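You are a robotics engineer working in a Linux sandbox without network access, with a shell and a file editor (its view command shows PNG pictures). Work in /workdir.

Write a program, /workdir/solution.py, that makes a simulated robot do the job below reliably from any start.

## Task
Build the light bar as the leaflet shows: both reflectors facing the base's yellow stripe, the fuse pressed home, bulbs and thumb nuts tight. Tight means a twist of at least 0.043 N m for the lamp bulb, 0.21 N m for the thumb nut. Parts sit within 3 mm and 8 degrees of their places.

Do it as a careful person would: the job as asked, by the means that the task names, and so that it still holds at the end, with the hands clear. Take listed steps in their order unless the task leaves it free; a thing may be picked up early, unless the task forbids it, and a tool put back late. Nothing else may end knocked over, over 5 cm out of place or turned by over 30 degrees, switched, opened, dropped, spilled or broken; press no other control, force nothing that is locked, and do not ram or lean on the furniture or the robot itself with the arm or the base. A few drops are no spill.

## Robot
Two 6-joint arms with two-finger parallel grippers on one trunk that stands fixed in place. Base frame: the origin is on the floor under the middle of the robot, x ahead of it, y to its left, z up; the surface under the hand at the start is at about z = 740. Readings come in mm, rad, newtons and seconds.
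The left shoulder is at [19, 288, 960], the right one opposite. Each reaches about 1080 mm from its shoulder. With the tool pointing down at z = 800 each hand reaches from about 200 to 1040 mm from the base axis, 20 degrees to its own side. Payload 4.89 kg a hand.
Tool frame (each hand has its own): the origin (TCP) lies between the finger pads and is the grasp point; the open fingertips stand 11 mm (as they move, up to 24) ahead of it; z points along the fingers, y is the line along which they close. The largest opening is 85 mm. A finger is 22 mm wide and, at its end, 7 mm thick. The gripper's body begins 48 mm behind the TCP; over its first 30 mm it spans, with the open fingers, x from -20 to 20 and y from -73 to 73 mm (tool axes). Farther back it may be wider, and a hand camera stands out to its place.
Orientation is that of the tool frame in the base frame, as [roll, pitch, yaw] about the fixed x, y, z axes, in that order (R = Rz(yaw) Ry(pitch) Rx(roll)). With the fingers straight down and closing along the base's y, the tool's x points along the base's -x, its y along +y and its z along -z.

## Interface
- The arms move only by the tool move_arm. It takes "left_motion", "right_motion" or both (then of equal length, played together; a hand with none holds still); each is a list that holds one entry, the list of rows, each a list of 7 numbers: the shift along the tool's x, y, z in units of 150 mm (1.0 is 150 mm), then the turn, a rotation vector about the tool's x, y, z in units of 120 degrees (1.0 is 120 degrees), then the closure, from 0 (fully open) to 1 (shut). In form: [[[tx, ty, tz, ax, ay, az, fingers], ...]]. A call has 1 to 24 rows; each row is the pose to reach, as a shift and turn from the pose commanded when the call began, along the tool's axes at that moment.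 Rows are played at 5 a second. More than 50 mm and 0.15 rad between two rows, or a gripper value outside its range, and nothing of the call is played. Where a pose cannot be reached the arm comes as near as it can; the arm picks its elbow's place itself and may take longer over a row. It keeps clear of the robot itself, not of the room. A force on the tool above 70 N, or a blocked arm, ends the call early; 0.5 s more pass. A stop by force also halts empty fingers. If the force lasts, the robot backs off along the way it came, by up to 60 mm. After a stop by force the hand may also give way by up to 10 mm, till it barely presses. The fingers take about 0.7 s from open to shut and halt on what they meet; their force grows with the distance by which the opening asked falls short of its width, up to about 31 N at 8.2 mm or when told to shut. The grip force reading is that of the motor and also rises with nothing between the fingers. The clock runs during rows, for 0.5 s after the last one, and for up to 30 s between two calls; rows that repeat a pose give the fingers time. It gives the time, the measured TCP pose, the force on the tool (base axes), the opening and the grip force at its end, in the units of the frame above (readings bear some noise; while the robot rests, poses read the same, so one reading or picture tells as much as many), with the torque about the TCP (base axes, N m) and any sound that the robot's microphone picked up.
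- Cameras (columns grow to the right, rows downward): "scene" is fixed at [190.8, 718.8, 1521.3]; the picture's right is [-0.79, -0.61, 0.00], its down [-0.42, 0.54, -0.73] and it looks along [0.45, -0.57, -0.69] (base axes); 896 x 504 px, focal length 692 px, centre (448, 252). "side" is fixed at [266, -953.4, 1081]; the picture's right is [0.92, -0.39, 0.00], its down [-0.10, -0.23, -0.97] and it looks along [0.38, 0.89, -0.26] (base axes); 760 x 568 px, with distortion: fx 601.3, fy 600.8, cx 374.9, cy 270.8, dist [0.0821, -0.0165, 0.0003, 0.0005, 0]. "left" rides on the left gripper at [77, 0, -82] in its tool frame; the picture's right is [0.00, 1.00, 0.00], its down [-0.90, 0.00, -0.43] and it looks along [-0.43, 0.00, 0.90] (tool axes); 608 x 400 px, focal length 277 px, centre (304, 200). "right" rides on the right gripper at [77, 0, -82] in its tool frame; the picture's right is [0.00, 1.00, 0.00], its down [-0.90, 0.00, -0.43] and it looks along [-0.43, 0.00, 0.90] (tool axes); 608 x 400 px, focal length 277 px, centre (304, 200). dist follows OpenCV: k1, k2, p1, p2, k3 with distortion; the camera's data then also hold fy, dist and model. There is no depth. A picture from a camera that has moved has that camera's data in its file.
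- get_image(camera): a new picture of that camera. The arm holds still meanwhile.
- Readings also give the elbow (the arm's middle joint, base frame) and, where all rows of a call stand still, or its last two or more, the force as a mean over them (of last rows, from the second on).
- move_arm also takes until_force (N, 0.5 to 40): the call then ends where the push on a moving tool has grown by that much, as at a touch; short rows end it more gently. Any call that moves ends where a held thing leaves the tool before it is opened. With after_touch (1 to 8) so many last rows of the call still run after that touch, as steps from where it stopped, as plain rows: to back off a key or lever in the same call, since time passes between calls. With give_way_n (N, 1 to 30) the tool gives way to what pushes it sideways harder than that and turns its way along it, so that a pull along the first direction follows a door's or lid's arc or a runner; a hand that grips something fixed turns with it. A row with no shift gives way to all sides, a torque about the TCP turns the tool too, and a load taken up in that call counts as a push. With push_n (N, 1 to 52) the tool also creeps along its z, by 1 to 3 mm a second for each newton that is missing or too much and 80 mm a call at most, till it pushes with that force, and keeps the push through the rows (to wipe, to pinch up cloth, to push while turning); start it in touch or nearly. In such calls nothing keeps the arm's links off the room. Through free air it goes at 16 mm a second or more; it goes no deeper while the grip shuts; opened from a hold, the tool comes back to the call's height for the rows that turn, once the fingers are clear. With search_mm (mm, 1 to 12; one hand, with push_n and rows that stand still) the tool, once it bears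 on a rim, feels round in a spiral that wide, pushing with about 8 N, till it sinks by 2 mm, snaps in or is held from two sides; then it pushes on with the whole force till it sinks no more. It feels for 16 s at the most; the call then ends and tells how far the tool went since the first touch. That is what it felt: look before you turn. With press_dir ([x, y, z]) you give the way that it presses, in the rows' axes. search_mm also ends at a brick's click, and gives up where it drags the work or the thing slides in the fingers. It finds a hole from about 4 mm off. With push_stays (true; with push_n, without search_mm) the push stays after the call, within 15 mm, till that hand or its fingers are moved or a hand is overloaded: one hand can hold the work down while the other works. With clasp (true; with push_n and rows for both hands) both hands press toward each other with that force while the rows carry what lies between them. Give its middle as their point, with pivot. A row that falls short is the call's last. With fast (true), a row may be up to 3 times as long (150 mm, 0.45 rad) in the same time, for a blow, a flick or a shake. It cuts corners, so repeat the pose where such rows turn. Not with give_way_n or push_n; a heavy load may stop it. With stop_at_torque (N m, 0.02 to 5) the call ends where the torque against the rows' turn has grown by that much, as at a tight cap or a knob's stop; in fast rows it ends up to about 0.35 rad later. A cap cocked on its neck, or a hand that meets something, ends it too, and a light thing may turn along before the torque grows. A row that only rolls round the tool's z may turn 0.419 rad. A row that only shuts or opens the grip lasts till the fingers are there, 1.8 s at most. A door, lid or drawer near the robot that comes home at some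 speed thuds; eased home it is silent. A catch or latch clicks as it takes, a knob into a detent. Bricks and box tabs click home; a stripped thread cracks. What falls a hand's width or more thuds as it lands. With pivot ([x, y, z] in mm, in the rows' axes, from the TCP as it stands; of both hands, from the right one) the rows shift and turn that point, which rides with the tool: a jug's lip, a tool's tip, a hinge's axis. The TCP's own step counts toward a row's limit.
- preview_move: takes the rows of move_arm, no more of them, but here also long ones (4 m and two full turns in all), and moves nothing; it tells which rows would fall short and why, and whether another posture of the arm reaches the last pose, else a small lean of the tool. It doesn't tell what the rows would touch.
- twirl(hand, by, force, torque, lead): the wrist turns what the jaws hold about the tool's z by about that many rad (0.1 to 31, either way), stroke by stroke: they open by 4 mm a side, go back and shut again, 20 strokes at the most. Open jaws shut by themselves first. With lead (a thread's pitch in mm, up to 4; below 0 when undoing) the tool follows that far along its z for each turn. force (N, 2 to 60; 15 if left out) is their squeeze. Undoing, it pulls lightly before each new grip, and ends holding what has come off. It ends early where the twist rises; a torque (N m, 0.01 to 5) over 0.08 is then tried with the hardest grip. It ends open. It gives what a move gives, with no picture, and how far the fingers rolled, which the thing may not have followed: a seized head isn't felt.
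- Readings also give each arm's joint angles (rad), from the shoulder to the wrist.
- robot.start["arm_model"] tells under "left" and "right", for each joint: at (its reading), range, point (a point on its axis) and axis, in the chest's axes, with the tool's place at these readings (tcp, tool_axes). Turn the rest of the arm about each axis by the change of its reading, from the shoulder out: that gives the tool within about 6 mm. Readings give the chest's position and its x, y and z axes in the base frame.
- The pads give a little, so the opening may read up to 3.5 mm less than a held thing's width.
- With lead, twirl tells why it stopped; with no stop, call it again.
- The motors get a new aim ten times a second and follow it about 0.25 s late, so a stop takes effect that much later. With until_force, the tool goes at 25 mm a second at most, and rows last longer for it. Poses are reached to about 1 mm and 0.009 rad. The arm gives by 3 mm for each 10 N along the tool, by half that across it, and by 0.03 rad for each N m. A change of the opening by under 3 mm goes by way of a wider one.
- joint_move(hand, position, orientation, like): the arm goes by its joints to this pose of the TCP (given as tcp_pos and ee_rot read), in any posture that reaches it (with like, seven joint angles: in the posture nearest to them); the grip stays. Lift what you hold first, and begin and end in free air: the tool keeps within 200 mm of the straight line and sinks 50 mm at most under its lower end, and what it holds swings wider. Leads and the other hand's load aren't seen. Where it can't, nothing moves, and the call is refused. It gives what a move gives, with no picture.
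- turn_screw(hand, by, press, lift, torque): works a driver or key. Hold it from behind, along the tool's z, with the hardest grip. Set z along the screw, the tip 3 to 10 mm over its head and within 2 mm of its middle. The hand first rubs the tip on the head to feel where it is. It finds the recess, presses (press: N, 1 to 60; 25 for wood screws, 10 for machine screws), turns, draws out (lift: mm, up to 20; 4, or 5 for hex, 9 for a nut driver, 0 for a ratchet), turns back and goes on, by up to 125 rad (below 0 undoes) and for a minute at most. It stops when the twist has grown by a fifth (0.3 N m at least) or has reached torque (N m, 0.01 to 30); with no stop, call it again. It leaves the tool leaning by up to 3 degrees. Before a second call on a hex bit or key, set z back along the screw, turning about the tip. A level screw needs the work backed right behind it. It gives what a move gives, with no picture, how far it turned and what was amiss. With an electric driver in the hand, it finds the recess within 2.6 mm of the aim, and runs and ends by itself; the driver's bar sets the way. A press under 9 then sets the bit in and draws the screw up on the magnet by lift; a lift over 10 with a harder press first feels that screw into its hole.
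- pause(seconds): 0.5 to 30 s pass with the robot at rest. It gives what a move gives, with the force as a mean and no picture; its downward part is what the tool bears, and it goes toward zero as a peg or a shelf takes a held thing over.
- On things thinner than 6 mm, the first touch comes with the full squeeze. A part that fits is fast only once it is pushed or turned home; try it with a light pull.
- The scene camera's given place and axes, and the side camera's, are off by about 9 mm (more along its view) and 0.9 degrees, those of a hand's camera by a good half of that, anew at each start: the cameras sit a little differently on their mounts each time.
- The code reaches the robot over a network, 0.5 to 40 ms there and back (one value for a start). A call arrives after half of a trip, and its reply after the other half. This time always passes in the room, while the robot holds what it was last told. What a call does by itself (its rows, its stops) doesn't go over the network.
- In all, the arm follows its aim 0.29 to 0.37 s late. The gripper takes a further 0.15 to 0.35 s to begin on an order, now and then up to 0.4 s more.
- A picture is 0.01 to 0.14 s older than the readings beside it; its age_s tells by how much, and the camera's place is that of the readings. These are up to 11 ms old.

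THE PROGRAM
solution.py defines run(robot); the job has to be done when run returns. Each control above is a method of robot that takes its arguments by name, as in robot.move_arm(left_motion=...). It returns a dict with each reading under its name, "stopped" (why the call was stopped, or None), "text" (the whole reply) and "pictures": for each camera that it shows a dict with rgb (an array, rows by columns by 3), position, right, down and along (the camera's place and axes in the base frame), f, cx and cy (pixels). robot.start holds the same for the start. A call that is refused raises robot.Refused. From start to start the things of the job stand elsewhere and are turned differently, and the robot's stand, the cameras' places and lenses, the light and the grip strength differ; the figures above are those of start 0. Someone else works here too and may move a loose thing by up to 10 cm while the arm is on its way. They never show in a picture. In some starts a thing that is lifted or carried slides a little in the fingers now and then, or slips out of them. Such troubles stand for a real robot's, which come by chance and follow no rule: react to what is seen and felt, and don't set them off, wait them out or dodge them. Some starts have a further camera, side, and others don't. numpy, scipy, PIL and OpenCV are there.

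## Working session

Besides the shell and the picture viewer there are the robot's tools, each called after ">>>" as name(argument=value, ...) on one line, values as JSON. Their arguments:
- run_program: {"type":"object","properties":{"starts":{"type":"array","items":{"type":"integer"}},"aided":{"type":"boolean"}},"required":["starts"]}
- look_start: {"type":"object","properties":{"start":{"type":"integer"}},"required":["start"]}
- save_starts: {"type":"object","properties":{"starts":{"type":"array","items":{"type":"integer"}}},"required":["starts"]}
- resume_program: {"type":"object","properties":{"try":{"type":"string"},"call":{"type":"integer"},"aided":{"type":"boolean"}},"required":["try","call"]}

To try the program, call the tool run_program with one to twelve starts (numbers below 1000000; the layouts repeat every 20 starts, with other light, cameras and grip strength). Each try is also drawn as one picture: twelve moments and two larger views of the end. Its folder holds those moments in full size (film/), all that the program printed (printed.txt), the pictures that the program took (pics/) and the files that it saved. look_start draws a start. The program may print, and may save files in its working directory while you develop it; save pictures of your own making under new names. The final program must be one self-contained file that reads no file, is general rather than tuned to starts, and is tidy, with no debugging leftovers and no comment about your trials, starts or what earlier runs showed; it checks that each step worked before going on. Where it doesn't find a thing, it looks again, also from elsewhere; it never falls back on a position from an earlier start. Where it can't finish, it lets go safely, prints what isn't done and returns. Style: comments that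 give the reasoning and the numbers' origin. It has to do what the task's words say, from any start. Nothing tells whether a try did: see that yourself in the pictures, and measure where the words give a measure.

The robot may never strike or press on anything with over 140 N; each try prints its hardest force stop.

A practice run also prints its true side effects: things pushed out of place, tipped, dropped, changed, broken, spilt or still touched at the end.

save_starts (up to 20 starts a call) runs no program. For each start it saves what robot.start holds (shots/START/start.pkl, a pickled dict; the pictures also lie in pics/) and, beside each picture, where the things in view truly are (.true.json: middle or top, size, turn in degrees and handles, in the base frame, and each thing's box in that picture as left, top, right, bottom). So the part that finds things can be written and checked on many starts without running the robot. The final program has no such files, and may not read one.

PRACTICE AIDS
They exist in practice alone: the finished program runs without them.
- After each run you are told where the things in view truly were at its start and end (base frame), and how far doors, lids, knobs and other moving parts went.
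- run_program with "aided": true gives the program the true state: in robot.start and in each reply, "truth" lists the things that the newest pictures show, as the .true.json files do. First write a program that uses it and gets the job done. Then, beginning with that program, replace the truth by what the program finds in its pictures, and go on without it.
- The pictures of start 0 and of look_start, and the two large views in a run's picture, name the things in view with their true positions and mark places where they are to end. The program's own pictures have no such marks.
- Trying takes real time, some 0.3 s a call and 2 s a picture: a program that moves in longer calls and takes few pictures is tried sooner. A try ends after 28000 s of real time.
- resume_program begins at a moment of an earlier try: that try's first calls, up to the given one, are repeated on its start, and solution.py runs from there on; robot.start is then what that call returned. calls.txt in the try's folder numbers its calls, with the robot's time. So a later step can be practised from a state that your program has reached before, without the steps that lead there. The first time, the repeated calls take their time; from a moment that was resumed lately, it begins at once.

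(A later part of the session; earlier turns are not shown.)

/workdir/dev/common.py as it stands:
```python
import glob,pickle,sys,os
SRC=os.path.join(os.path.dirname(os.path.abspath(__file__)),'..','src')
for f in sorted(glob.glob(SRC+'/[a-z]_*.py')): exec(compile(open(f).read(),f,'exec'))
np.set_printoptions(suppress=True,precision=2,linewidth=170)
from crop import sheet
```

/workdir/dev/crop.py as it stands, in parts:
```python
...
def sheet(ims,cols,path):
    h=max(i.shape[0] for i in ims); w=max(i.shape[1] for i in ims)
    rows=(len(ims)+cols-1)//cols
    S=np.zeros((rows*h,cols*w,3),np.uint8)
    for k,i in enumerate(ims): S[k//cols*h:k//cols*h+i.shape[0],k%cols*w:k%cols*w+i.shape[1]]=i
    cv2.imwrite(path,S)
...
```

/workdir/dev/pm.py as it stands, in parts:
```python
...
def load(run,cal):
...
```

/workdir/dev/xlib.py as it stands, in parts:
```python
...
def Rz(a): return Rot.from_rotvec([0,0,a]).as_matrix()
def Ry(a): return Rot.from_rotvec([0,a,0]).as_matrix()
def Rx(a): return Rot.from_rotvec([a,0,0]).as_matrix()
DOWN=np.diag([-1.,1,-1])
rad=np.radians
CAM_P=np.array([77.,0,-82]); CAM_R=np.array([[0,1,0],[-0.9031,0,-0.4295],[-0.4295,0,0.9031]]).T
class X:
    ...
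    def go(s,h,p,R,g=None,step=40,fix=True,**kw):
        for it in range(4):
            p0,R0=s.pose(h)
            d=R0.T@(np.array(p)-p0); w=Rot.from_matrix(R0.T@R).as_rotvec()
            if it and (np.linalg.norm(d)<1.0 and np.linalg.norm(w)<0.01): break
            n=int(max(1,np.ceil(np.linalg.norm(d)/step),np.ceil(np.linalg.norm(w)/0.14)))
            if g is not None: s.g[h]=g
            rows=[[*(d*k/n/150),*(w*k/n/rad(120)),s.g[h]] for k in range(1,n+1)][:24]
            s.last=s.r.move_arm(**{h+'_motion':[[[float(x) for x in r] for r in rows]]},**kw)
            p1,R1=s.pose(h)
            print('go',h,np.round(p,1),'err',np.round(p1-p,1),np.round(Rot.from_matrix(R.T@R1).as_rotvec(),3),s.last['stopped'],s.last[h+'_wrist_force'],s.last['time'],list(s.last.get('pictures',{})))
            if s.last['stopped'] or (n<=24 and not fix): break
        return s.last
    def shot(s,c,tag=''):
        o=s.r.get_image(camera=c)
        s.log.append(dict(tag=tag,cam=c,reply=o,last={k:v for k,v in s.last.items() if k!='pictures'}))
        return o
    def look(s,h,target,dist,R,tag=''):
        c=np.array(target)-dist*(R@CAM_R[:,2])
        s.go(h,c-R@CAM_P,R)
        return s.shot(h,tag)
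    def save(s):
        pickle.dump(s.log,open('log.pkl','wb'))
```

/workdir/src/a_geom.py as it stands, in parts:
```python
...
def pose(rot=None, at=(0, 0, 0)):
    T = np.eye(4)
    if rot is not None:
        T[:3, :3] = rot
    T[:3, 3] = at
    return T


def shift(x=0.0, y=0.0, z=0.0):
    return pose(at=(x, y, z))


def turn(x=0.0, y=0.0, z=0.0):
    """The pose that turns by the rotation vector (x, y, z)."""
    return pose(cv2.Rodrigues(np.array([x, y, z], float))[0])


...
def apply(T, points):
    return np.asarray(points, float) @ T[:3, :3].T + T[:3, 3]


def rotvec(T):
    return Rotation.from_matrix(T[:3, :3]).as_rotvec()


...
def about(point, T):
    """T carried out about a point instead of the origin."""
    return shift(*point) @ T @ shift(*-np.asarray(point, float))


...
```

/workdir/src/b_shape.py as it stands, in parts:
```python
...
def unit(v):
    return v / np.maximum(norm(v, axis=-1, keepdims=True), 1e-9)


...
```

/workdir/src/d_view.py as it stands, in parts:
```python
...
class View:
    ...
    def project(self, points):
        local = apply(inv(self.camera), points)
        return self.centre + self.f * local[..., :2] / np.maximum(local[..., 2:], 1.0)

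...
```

View /workdir/tmp/a.png

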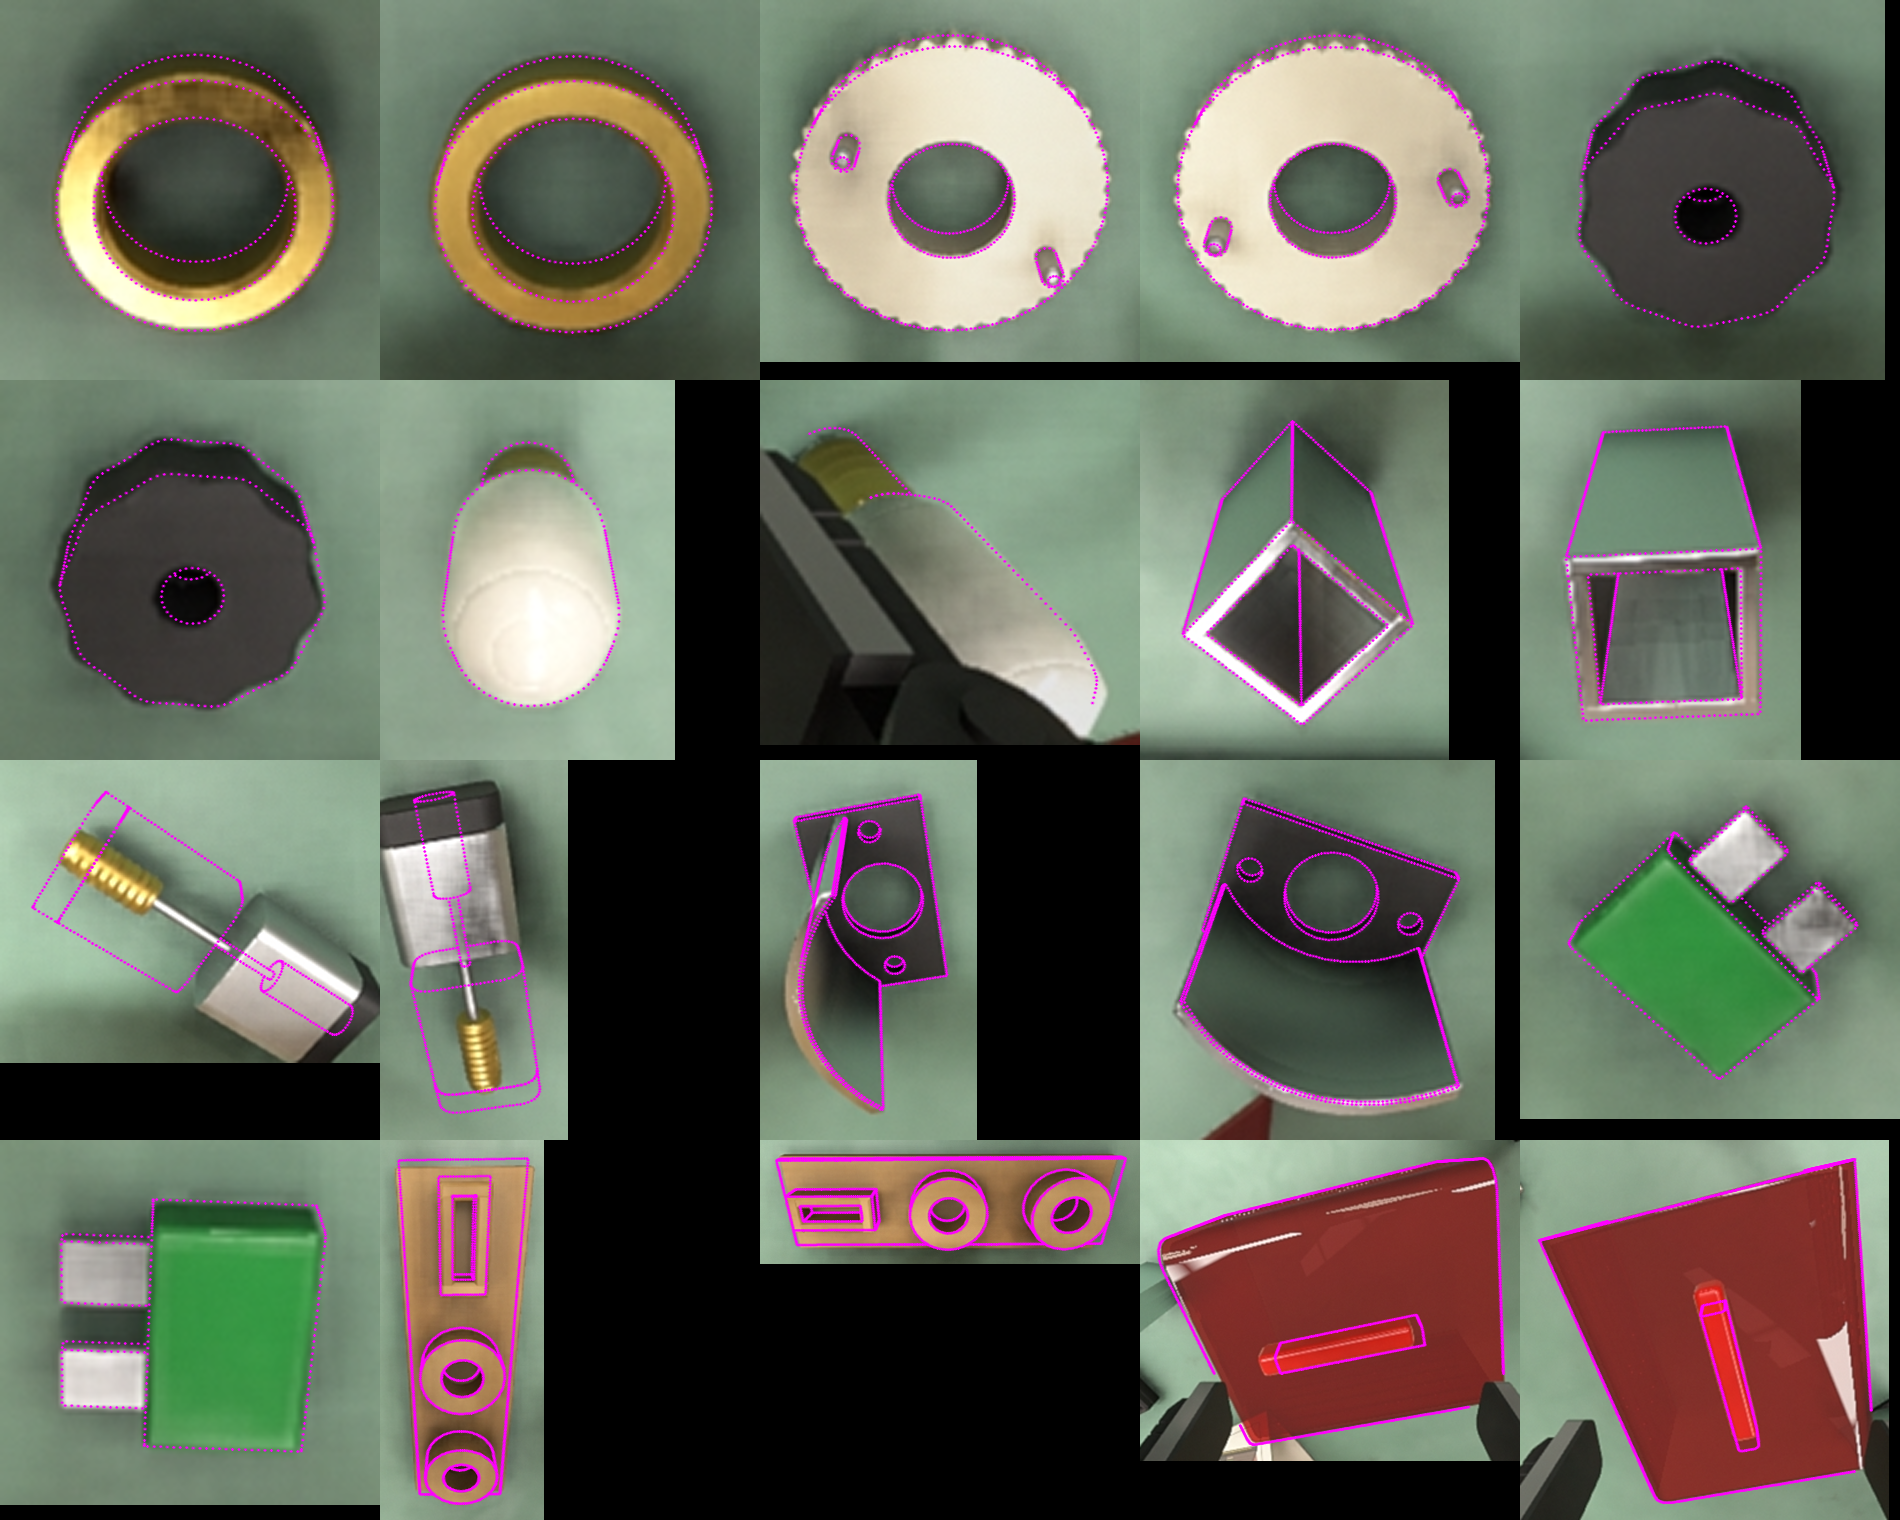

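```bash
cd /workdir/dev; cat > k1.py <<'E'
from pm import *
V=load('004_start0',{'left':[-1.286,.842,6.182,3.75,-4.291,2.891]})
st=pickle.load(open('../shots/0/start.pkl','rb'));m=st['arm_model']['left']
J6=[0,1,3,4,5,6]
def fk(q):
    T=shift(0,0,960);ax=[];pt=[]
    for j in J6:
        a=unit(np.array(m['axis'][j]));ax.append(T[:3,:3]@a);pt.append(apply(T,m['point'][j]))
        T=T@about(m['point'][j],turn(*a*(q[j]-m['at'][j])))
    T=T@pose(np.array(m['tool_axes']).T,m['tcp']);ax=np.array(ax);pt=np.array(pt)
    return T,np.r_[np.cross(ax,T[:3,3]-pt).T,ax.T*300]
A=[];b=[];c=[]
for v in V:
    Tt=pose(Rotation.from_euler('xyz',v.last['left_ee_rot']).as_matrix(),v.last['left_tcp_pos'])
    Tf,J=fk(v.last['left_joint angles'])
    d=lambda X,Y:np.r_[X[:3,3]-Y[:3,3],rotvec(X@inv(Y))*300]
    A.append(J);b.append(d(v.tool,Tt));c.append(d(Tf,Tt))
    if len(A)<15 or len(A)%6==0: print(v.last['left_tcp_pos'],b[-1],c[-1])
A=np.concatenate(A);b=np.concatenate(b)
x=np.linalg.lstsq(A,b,rcond=None)[0];print(x*1000,(b).reshape(-1,6).std(0),(A@x-b).reshape(-1,6).std(0),(A@x-b).reshape(-1,6).mean(0))
E
python3 k1.py
```

```text
[707.1, 41.1, 898.9] [ 0.11  0.45 -0.09 -0.11 -0.04  0.3 ] [-0.29 -0.66 -0.99 -0.15 -0.05  0.19]
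[636.2, 39.1, 900.4] [ 0.21  0.43  0.09  0.03  0.24 -0.31] [ 0.09 -0.41  0.68 -0.32 -0.22 -0.72]
[768.6, 40.2, 898.8] [-0.27  0.49  0.05 -0.02 -0.24  0.24] [-0.39 -0.38 -0.76  0.14 -0.13 -0.14]
[703.4, -13.9, 902.1] [0.12 0.68 0.36 0.27 0.06 0.27] [-0.59 -0.47 -0.02 -0.23  0.24 -0.05]
[703.0, 93.5, 900.4] [ 0.18  0.3  -0.1   0.01 -0.19  0.47] [-0.17 -0.54  0.6  -0.19 -0.6   0.08]
[697.2, 80.9, 949.5] [0.19 0.39 0.17 0.2  0.28 0.  ] [ 0.23  0.68 -0.18  0.6   0.25 -0.11]
[741.9, 74.0, 899.5] [-0.04  0.16  0.05 -0.01  0.43  0.26] [ 0.58  0.64 -0.98  0.35 -0.15  0.78]
[713.3, 16.9, 901.2] [-0.19  0.43  0.28  0.01  0.35  0.11] [-0.39 -0.28 -0.34  0.19  0.11 -0.35]
[739.3, 21.4, 898.9] [-0.2   0.29  0.14  0.05  0.5   0.14] [ 0.26  0.02  0.81 -0.13  0.04  0.2 ]
[660.7, 37.6, 999.5] [-0.05  0.51  0.15  0.09  0.19 -0.24] [-0.18 -0.03  0.2  -0.05  0.17 -0.41]
[668.6, -29.2, 951.0] [ 0.03  0.71  0.47  0.49 -0.05 -0.19] [ 0.42  0.71  0.49 -0.12 -0.35  0.06]
[739.7, 6.2, 899.5] [-0.    0.7   0.46  0.69  0.63 -0.02] [-0.13  0.12  0.22 -0.07  0.48  0.14]
[711.9, 57.2, 901.3] [-0.3   0.42  0.12  0.44  0.72  0.08] [-0.19  0.63 -0.86  0.33  0.41  0.41]
[739.5, 72.3, 899.1] [-0.24  0.26  0.22  0.54  0.41 -0.08] [-0.32 -0.65  0.36 -0.09  0.18 -0.27]
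[476.1, 258.9, 889.6] [-0.01  0.67 -0.13  0.39  0.14  0.15] [-0.16 -0.25  0.16  0.15 -0.03 -0.11]
[579.0, 60.0, 773.2] [-0.27  0.36  0.04  0.13  0.65  0.22] [-0.35 -0.1   0.15  0.22  0.18  0.19]
[546.1, 55.6, 784.9] [ 0.01  0.34  0.21  0.17 -0.04 -0.02] [ 0.07 -0.66 -0.06 -0.29 -0.35 -0.11]
[602.5, -134.9, 777.4] [-0.23  0.47  0.28  0.26 -0.12  0.06] [-0.61 -0.05 -0.09  0.    0.18  0.13]
[713.4, 210.8, 889.7] [-0.15  0.39  0.    0.2   0.3   0.21] [ 0.35 -0.35  0.48  0.04 -0.45  0.19]
[726.8, 453.9, 889.2] [-0.35  0.46  0.25  0.8   0.35 -0.04] [ 0.28 -0.4   0.64  0.37 -0.25 -0.17]
[708.0, 475.6, 891.4] [ 0.03  0.54  0.24  0.22  0.03 -0.14] [ 0.26 -0.5   0.86 -0.13 -0.5  -0.17]
[783.8, 326.7, 890.3] [-0.38  0.45  0.11  0.07  0.58  0.15] [-0.71 -0.2  -0.32  0.1   0.41  0.18]
[-0.45 -0.33 -0.16 -1.41  0.59 -0.16] [0.19 0.2  0.16 0.28 0.27 0.19] [0.24 0.22 0.16 0.29 0.27 0.19] [ 0.02 -0.05 -0.01 -0.01 -0.03 -0.  ]
```

```bash
cd /workdir; cat >> dev/xlib.py <<'E'
    def rel(x,h,d,w=(0,0,0),n=1,rep=0,**kw):
        p0,R0=x.pose(h)
        rows=[[*(np.array(d)*k/n/150),*(np.array(w)*k/n/rad(120)),x.g[h]] for k in range(1,n+1)]
        rows+=[rows[-1]]*rep
        x.last=x.r.move_arm(**{h+'_motion':[[[float(v) for v in r] for r in rows]]},**kw)
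        p1,R1=x.pose(h)
        print('rel',d,w,n,rep,kw,'got',np.round(R0.T@(p1-p0),1),'abs',p1,'F',x.last[h+'_wrist_force'],x.last[h+'_moment'],'w',x.last[h+'_grip_width'],x.last[h+'_grasp_force'],x.last['stopped'],x.last['time'],x.extra())
    def extra(x):
        return [l for l in x.last['text'].split('\n') if not l.startswith(('time','left_','right_','chest')) and 'joints allow' not in l]
    def view(x,h,t,z,yaw,tilt=0,tag='',roll=0):
        R=Rz(rad(yaw))@Ry(-rad(tilt))@Rx(rad(roll))@DOWN
        a=R@CAM_R[:,2]; zc=z+(R@CAM_P)[2]
        d=(t[2]-zc)/a[2]
        x.go(h,np.array(t)-d*a-R@CAM_P,R,fix=False)
        x.last=x.r.pause(seconds=0.5)
        x.shot(h,tag)
    def up(x,h,z=930):
        p,R=x.pose(h); x.go(h,[p[0],p[1],z],R,fix=False)
E
sed -i "s/            print('go',h/            if s.last['stopped'] or np.linalg.norm(p1-p)>4: print('go',h/" dev/xlib.py
cat > dev/e3.py <<'E'
def run(robot):
    x=X(robot)
    try:
        B=lambda a,b,z:np.array([718.4,-55.9,740])+Rz(rad(-91.4))@[a,b,z]
        x.go('left',[560,140,1000],DOWN)
        x.go('right',[560,-330,1050],DOWN)
        R=Rz(rad(90))@Ry(-rad(60))@DOWN
        x.go('right',[560,-200,1080],R)
        x.look('right',[560,140,1075],270,R,'hand')
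        x.g['left']=0.65; x.rel('left',[0,0,0]); x.shot('right','hand')
        x.go('left',[560,140,1000],Rz(rad(90))@DOWN)
        for g in (0,0.3,0.65,0.85,1):
            x.g['left']=g; x.rel('left',[0,0,0]); x.shot('right','hand'); x.shot('left','fingers')
        x.go('right',[560,-250,1080],R); x.go('right',[560,-330,1050],DOWN)
        h='left'
        for name,p,z0 in (('table',[640,130,0],780),('floor',B(-145,0,0),790),('rim',B(-176,0,0),795),('post',B(-105,0,0),825),('cradle',B(-72,26,0),800),('socket',B(-55,-42,0),800),('cradlefloor',B(-72,42,0),800)):
            R=Rz(rad(-91.4))@DOWN
            x.go(h,[p[0],p[1],920],R,fix=False); x.go(h,[p[0],p[1],z0],R)
            print(name); x.rel(h,[0,0,30],n=24,until_force=3); x.last=robot.pause(seconds=0.5); print(x.last['left_tcp_pos'],x.last['left_wrist_force'],x.extra())
            x.shot(h,'touch')
            x.up(h,920)
        x.g[h]=0
        for t,z,yaw,tilt in (((-72,42,20),815,-90,0),((-72,42,20),830,-90,-25),((-90,20,20),830,0,0),((-95,0,20),830,-135,0),((0,0,60),890,-90,0),((0,0,20),890,0,-25),((0,0,60),890,90,0)):
            x.up(h,920); x.view(h,B(*t),920,yaw,tilt,'base_hi'); x.view(h,B(*t),z,yaw,tilt,'base')
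        x.up(h,1000); x.go(h,[500,400,1050],DOWN)
        h='right'
        x.go(h,[700,-130,950],DOWN)
        for yaw,tilt,roll,z in ((0,0,0,900),(0,20,0,900),(0,-25,0,900),(0,0,20,900),(-90,0,0,900),(-140,-25,0,900),(0,0,0,1000),(90,0,0,900),(140,-25,0,900)):
            x.view(h,[740,-130,750],z,yaw,tilt,'cal',roll)
        for name,t,z,yaws in (('cover',[581,-321,820],870,(90,40,0,-90)),('dome',[783,-358,820],900,(-130,-42,48,138))):
            x.up(h,900)
            for yaw in yaws: x.view(h,t,z,yaw,0,name)
        x.up(h,1000)
    finally: x.save()
E
cat dev/xlib.py dev/e3.py > solution.py
```

```text
(no output)
```

>>> run_program(starts=[0], aided=true)

```text
start 0: the program ran to its end; ended at 229 s after 201 calls; force stops 0; side effects: none; picture: runs/005_start0/film.png
truly, at the start (base frame, mm): light bar base middle [719.0, -56.0, 802.0], turned -91.0 degrees; thrust bush middle [573.0, -63.0, 745.0], turned -31.0 degrees; gear wheel middle [591.0, 219.0, 749.0], turned -32.0 degrees; worm motor middle [505.0, 258.0, 749.0], turned -35.0 degrees; lamp reflector middle [729.0, 476.0, 770.0], turned -170.0 degrees; lens dome middle [784.0, 327.0, 794.0], turned -107.0 degrees; thrust bush middle [534.0, -193.0, 745.0], turned -47.0 degrees; gear wheel middle [486.0, -427.0, 749.0], turned -94.0 degrees; worm motor middle [483.0, -267.0, 749.0], turned 59.0 degrees; lamp reflector middle [602.0, -477.0, 770.0], turned -89.0 degrees; lens dome middle [783.0, -358.0, 794.0], turned -42.0 degrees; diamond mirror middle [714.0, 201.0, 775.0], turned -42.0 degrees; centre cover middle [581.0, -321.0, 790.0], turned -4.0 degrees; lamp bulb middle [637.0, 336.0, 764.0], turned 69.0 degrees; thumb nut middle [578.0, -135.0, 748.0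], turned 84.0 degrees; lamp bulb middle [599.0, 285.0, 764.0], turned -101.0 degrees
truly, at the end (base frame, mm): light bar base middle [719.0, -56.0, 802.0], turned -91.0 degrees; thrust bush middle [573.0, -63.0, 745.0], turned -31.0 degrees; gear wheel middle [591.0, 219.0, 749.0], turned -32.0 degrees; worm motor middle [505.0, 258.0, 749.0], turned -35.0 degrees; lamp reflector middle [729.0, 476.0, 770.0], turned -170.0 degrees; lens dome middle [784.0, 327.0, 794.0], turned -107.0 degrees; thrust bush middle [534.0, -193.0, 745.0], turned -47.0 degrees; gear wheel middle [486.0, -427.0, 749.0], turned -94.0 degrees; worm motor middle [483.0, -267.0, 749.0], turned 59.0 degrees; lamp reflector middle [602.0, -477.0, 770.0], turned -89.0 degrees; lens dome middle [783.0, -358.0, 794.0], turned -42.0 degrees; diamond mirror middle [714.0, 201.0, 775.0], turned -42.0 degrees; centre cover middle [581.0, -321.0, 790.0], turned -4.0 degrees; lamp bulb middle [637.0, 336.0, 764.0], turned 69.0 degrees; thumb nut middle [578.0, -135.0, 748.0], turned 84.0 degrees; lamp bulb middle [599.0, 285.0, 764.0], turned -101.0 degrees
6.2  134.6  116.7] [-0.048 -0.054  1.841] None [0.8, 0.1, -0.1] 82.4 []
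cradle
rel [0, 0, 30] (0, 0, 0) 24 0 {'until_force': 3} got [ 0.9  0.2 28.9] abs [610.4 147.8 887.9] F [-0.4, 0.0, 0.5] [-0.02, 0.01, 0.0] w 0.1 22.3 None 87.9 []
[610.5, 147.8, 888.0] [-0.1, -0.4, -0.1] []
go left [6.778e+02 1.000e-01 9.200e+02] err [-67.6 148.7   0.9] [-0.048 -0.054  1.841] None [-0.2, -1.0, -0.2] 90.6 []
go left [6.778e+02 1.000e-01 8.000e+02] err [-66.8 148.5 120.2] [-0.048 -0.054  1.841] None [-0.2, 0.2, -0.1] 91.5 []
go left [6.778e+02 1.000e-01 8.000e+02] err [-66.2 149.1 119. ] [-0.057 -0.061  1.834] None [0.4, 0.6, 0.8] 92.3 []
go left [6.778e+02 1.000e-01 8.000e+02] err [-66.2 149.1 119.4] [-0.055 -0.059  1.834] None [-0.2, -1.1, -0.7] 93.2 []
go left [6.778e+02 1.000e-01 8.000e+02] err [-65.3 150.  118.5] [-0.056 -0.069  1.833] None [1.3, 0.2, -0.3] 94.0 []
socket
rel [0, 0, 30] (0, 0, 0) 24 0 {'until_force': 3} got [ 0.6 -0.3 29.8] abs [612.6 148.  888.8] F [-0.7, 0.5, -0.5] [0.0, 0.01, -0.02] w 0.1 22.8 None 99.5 []
[612.6, 148.0, 888.9] [0.5, -0.4, -0.4] []
go left [762.1  15.1 920. ] err [-150.9  133.8    0. ] [-0.056 -0.069  1.833] None [-0.4, -0.1, 0.0] 102.4 []
go left [762.1  15.1 800. ] err [-149.7  133.7  119.1] [-0.056 -0.069  1.833] None [0.8, 0.3, -0.2] 103.2 []
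go left [762.1  15.1 800. ] err [-148.9  134.4  119.3] [-0.066 -0.069  1.825] None [1.1, -0.4, 0.0] 104.1 []
go left [762.1  15.1 800. ] err [-148.2  135.   118.2] [-0.068 -0.08   1.824] None [0.1, -0.3, -0.3] 105.0 []
go left [762.1  15.1 800. ] err [-146.6  134.9  118.1] [-0.066 -0.078  1.824] None [-0.1, 0.9, -0.1] 105.8 []
cradlefloor
rel [0, 0, 30] (0, 0, 0) 24 0 {'until_force': 3} got [ 0.1  0.  29.6] abs [615.  147.4 888.6] F [-0.6, -0.3, 0.2] [-0.02, 0.01, 0.0] w 0.1 22.7 None 111.3 []
[615.0, 147.4, 888.6] [0.6, 0.7, -0.3] []
go left [762.1  53.1 920. ] err [-1.466e+02  9.540e+01 -1.000e-01] [-0.065 -0.079  1.849] None [-0.1, 0.0, -0.3] 115.9 []
go left [762.1   3.2 815. ] err [-145.8  145.8  104.8] [-0.065 -0.079  1.849] None [-0.3, -0.1, -0.7] 117.8 []
go left [762.1 -18.1 920. ] err [-144.3  167.2   -0.4] [-0.468 -0.382  1.807] None [0.5, -1.2, 1.3] 120.5 []
go left [762.1 -18.7 830. ] err [-143.7  168.3   89.9] [-0.468 -0.382  1.807] None [-0.9, -0.1, -1.0] 122.4 []
go left [751.5 -55.9 920. ] err [-13.2   1.9   0. ] [-0.129 -0.132  0.578] None [-0.4, 0.6, 0.1] 150.2 []
go left [751.7 -55.9 890. ] err [-14.3   3.5  26.5] [-0.114 -0.127  0.52 ] None [0.7, 0.0, -0.5] 152.0 []
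```

```bash
cd /workdir/dev; head -12 ../runs/005_start0/printed.txt | cut -c1-220; python3 -c "
from pm import *
V=load('005_start0',{})
print([(i,v.tag) for i,v in enumerate(V)])
ims=[]
for i in (0,1,2,4,6,10):
    v=V[i];T=pose(Rotation.from_euler('xyz',v.last['left_ee_rot']).as_matrix(),v.last['left_tcp_pos'])
    a,z=np.meshgrid(np.arange(-110,110,1/2.8),np.arange(-190,40,1/2.8))
    P=np.stack([a,0*a,z],-1) if i<2 else np.stack([0*a,a,z],-1)
    im=cv2.remap(v.rgb,v.project(apply(T,P)).astype(np.float32),None,cv2.INTER_CUBIC)[:,:,::-1]
    im=(255*(im/255)**.55).astype(np.uint8).copy()
    for k in range(-100,101,20): x=int((k+110)*2.8); im[::4,x]=(0,0,255); cv2.putText(im,str(k),(x-10,12),0,.4,(0,0,255))
    for k in range(-180,41,20): y=min(int((k+190)*2.8),643); im[y,::4]=(0,0,255); cv2.putText(im,str(k),(0,y),0,.4,(0,0,255))
    ims.append(im)
sheet(ims,3,'../tmp/a.png')
"
```

```text
rel [0, 0, 0] (0, 0, 0) 1 0 {} got [-0.   0.  -0.1] abs [559.3 140.  999.5] F [-0.7, -0.7, -0.5] [-0.01, 0.0, -0.03] w 29.6 0.0 None 12.4 []
rel [0, 0, 0] (0, 0, 0) 1 0 {} got [-0.  -0.   0.1] abs [560.3 139.9 999.7] F [-1.0, -0.4, -0.5] [-0.01, 0.01, -0.02] w 85.1 0.0 None 18.2 []
rel [0, 0, 0] (0, 0, 0) 1 0 {} got [0. 0. 0.] abs [560.3 139.9 999.7] F [0.3, -0.3, -0.4] [0.01, 0.02, 0.03] w 59.3 0.0 None 19.7 []
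rel [0, 0, 0] (0, 0, 0) 1 0 {} got [0. 0. 0.] abs [560.3 139.9 999.7] F [-0.2, -0.1, 0.0] [0.0, 0.02, -0.03] w 29.1 0.1 None 20.9 []
rel [0, 0, 0] (0, 0, 0) 1 0 {} got [0. 0. 0.] abs [560.3 139.9 999.7] F [0.8, 0.3, 0.8] [-0.03, -0.02, 0.0] w 12.5 0.0 None 22.2 []
rel [0, 0, 0] (0, 0, 0) 1 0 {} got [-0.   0.1  0. ] abs [560.2 139.9 999.7] F [0.4, -0.6, -0.1] [0.03, -0.02, 0.0] w 0.1 22.3 None 23.5 []
go left [640 130 920] err [-48.5   7.3  48.6] [-0.004 -0.002  1.888] None [0.7, 0.1, -0.2] 32.4 []
go left [640 130 780] err [-47.6   8.  187.7] [-5.00e-03 -1.00e-03  1.89e+00] None [-0.6, 0.1, -0.2] 33.2 []
go left [640 130 780] err [-47.    8.6 186.5] [-5.00e-03 -1.00e-03  1.89e+00] None [0.5, 0.9, 0.2] 34.1 []
go left [640 130 780] err [-46.8   9.9 186.6] [-0.013 -0.008  1.883] None [-0.4, -0.2, -0.3] 35.0 []
go left [640 130 780] err [-46.   10.3 185.6] [-0.012 -0.007  1.883] None [-0.3, 0.9, 0.0] 35.8 []
table
[(0, 'hand'), (1, 'hand'), (2, 'hand'), (3, 'fingers'), (4, 'hand'), (5, 'fingers'), (6, 'hand'), (7, 'fingers'), (8, 'hand'), (9, 'fingers'), (10, 'hand'), (11, 'fingers'), (12, 'touch'), (13, 'touch'), (14, 'touch'), (15, 'touch'), (16, 'touch'), (17, 'touch'), (18, 'touch'), (19, 'base_hi'), (20, 'base'), (21, 'base_hi'), (22, 'base'), (23, 'base_hi'), (24, 'base'), (25, 'base_hi'), (26, 'base'), (27, 'base_hi'), (28, 'base'), (29, 'base_hi'), (30, 'base'), (31, 'base_hi'), (32, 'base'), (33, 'cal'), (34, 'cal'), (35, 'cal'), (36, 'cal'), (37, 'cal'), (38, 'cal'), (39, 'cal'), (40, 'cal'), (41, 'cal'), (42, 'cover'), (43, 'cover'), (44, 'cover'), (45, 'cover'), (46, 'dome'), (47, 'dome'), (48, 'dome'), (49, 'dome')]
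```

View /workdir/tmp/a.png

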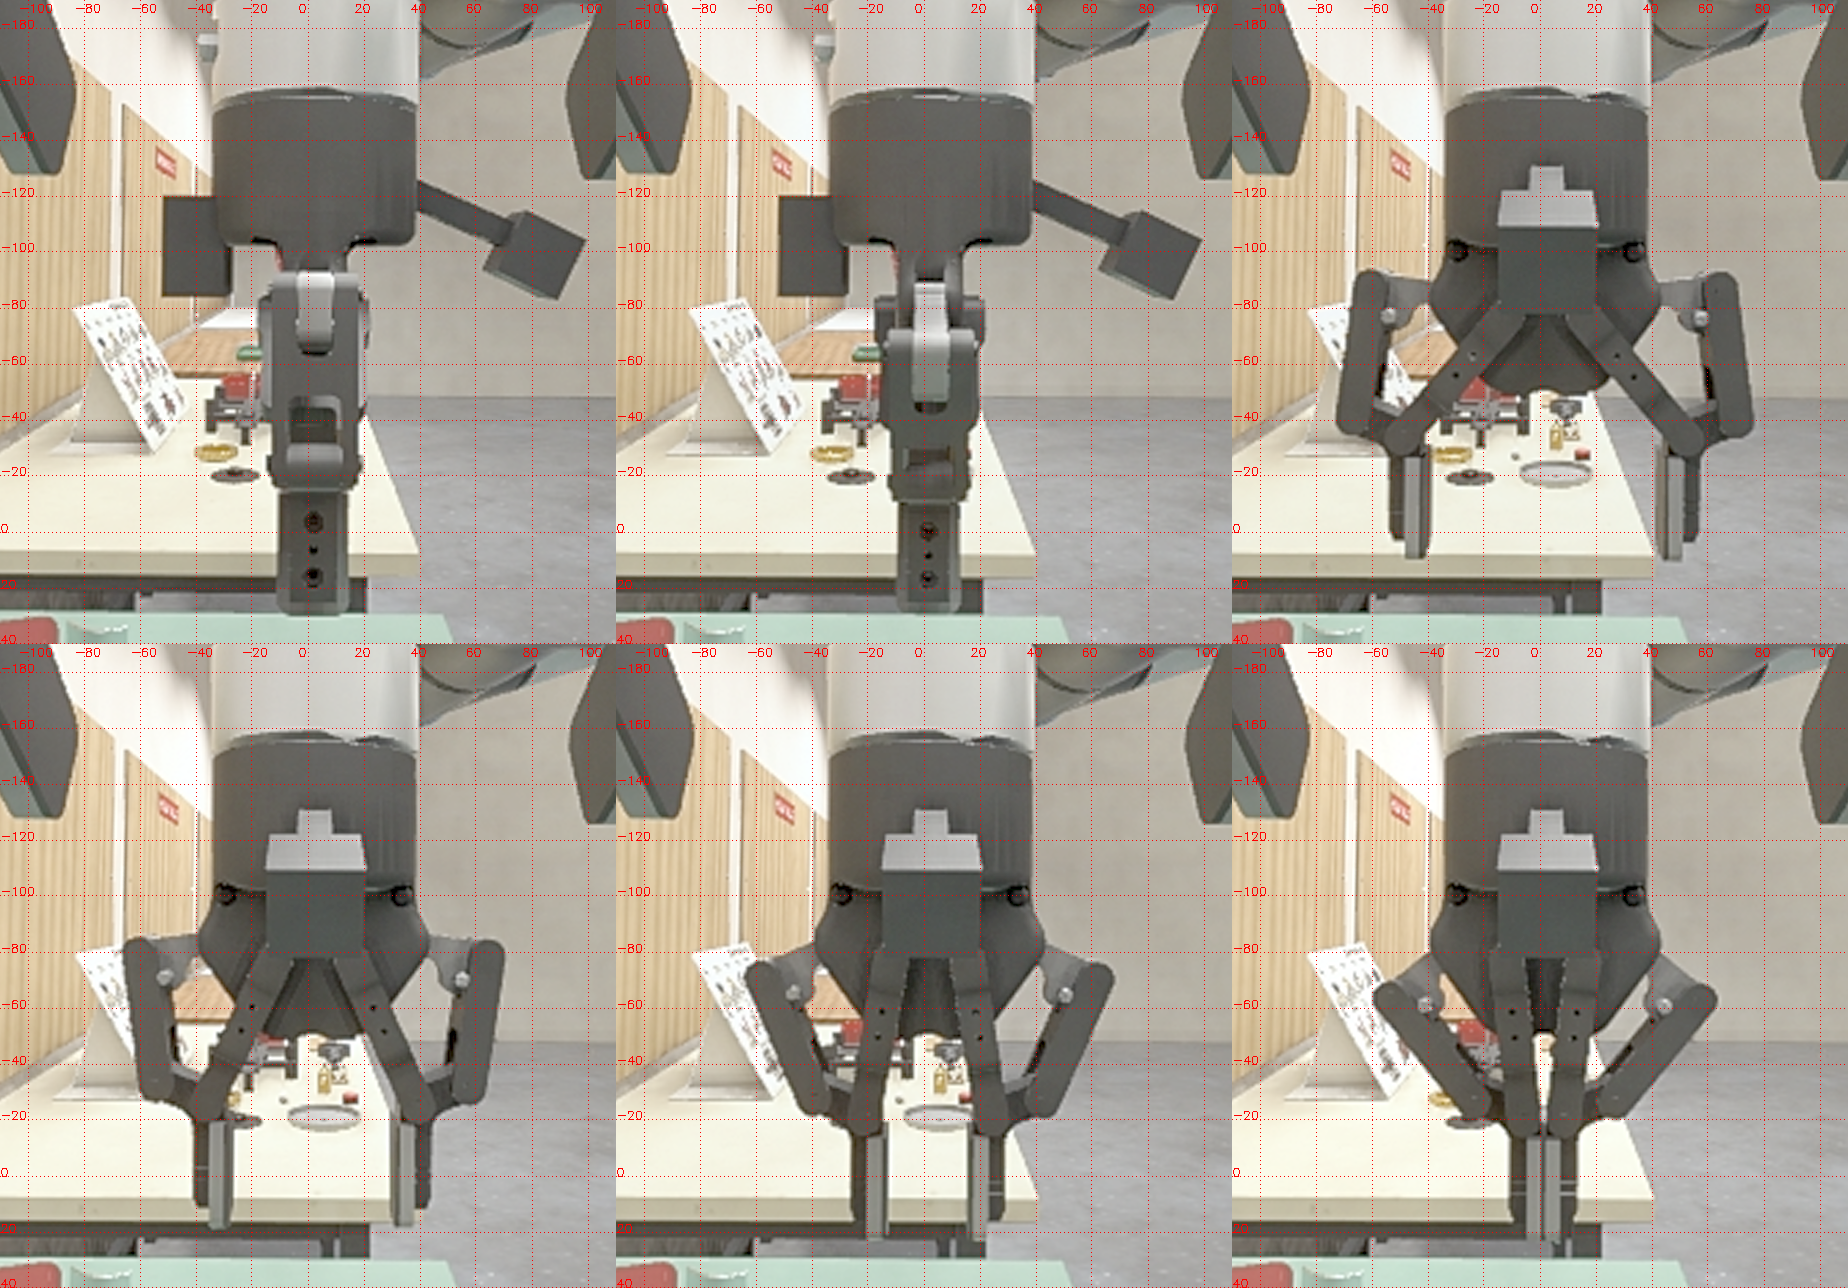

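```bash
cd /workdir/dev
python3 -c "
from pm import *
V=load('005_start0',{})
g=lambda im:(255*(im/255)**.7).astype(np.uint8)
sheet([g(V[i].rgb[:,:,::-1]) for i in (24,26,28,30,42,43,44,45,46,47,48,49)],3,'../tmp/a.png')
"
```

```text
(no output)
```

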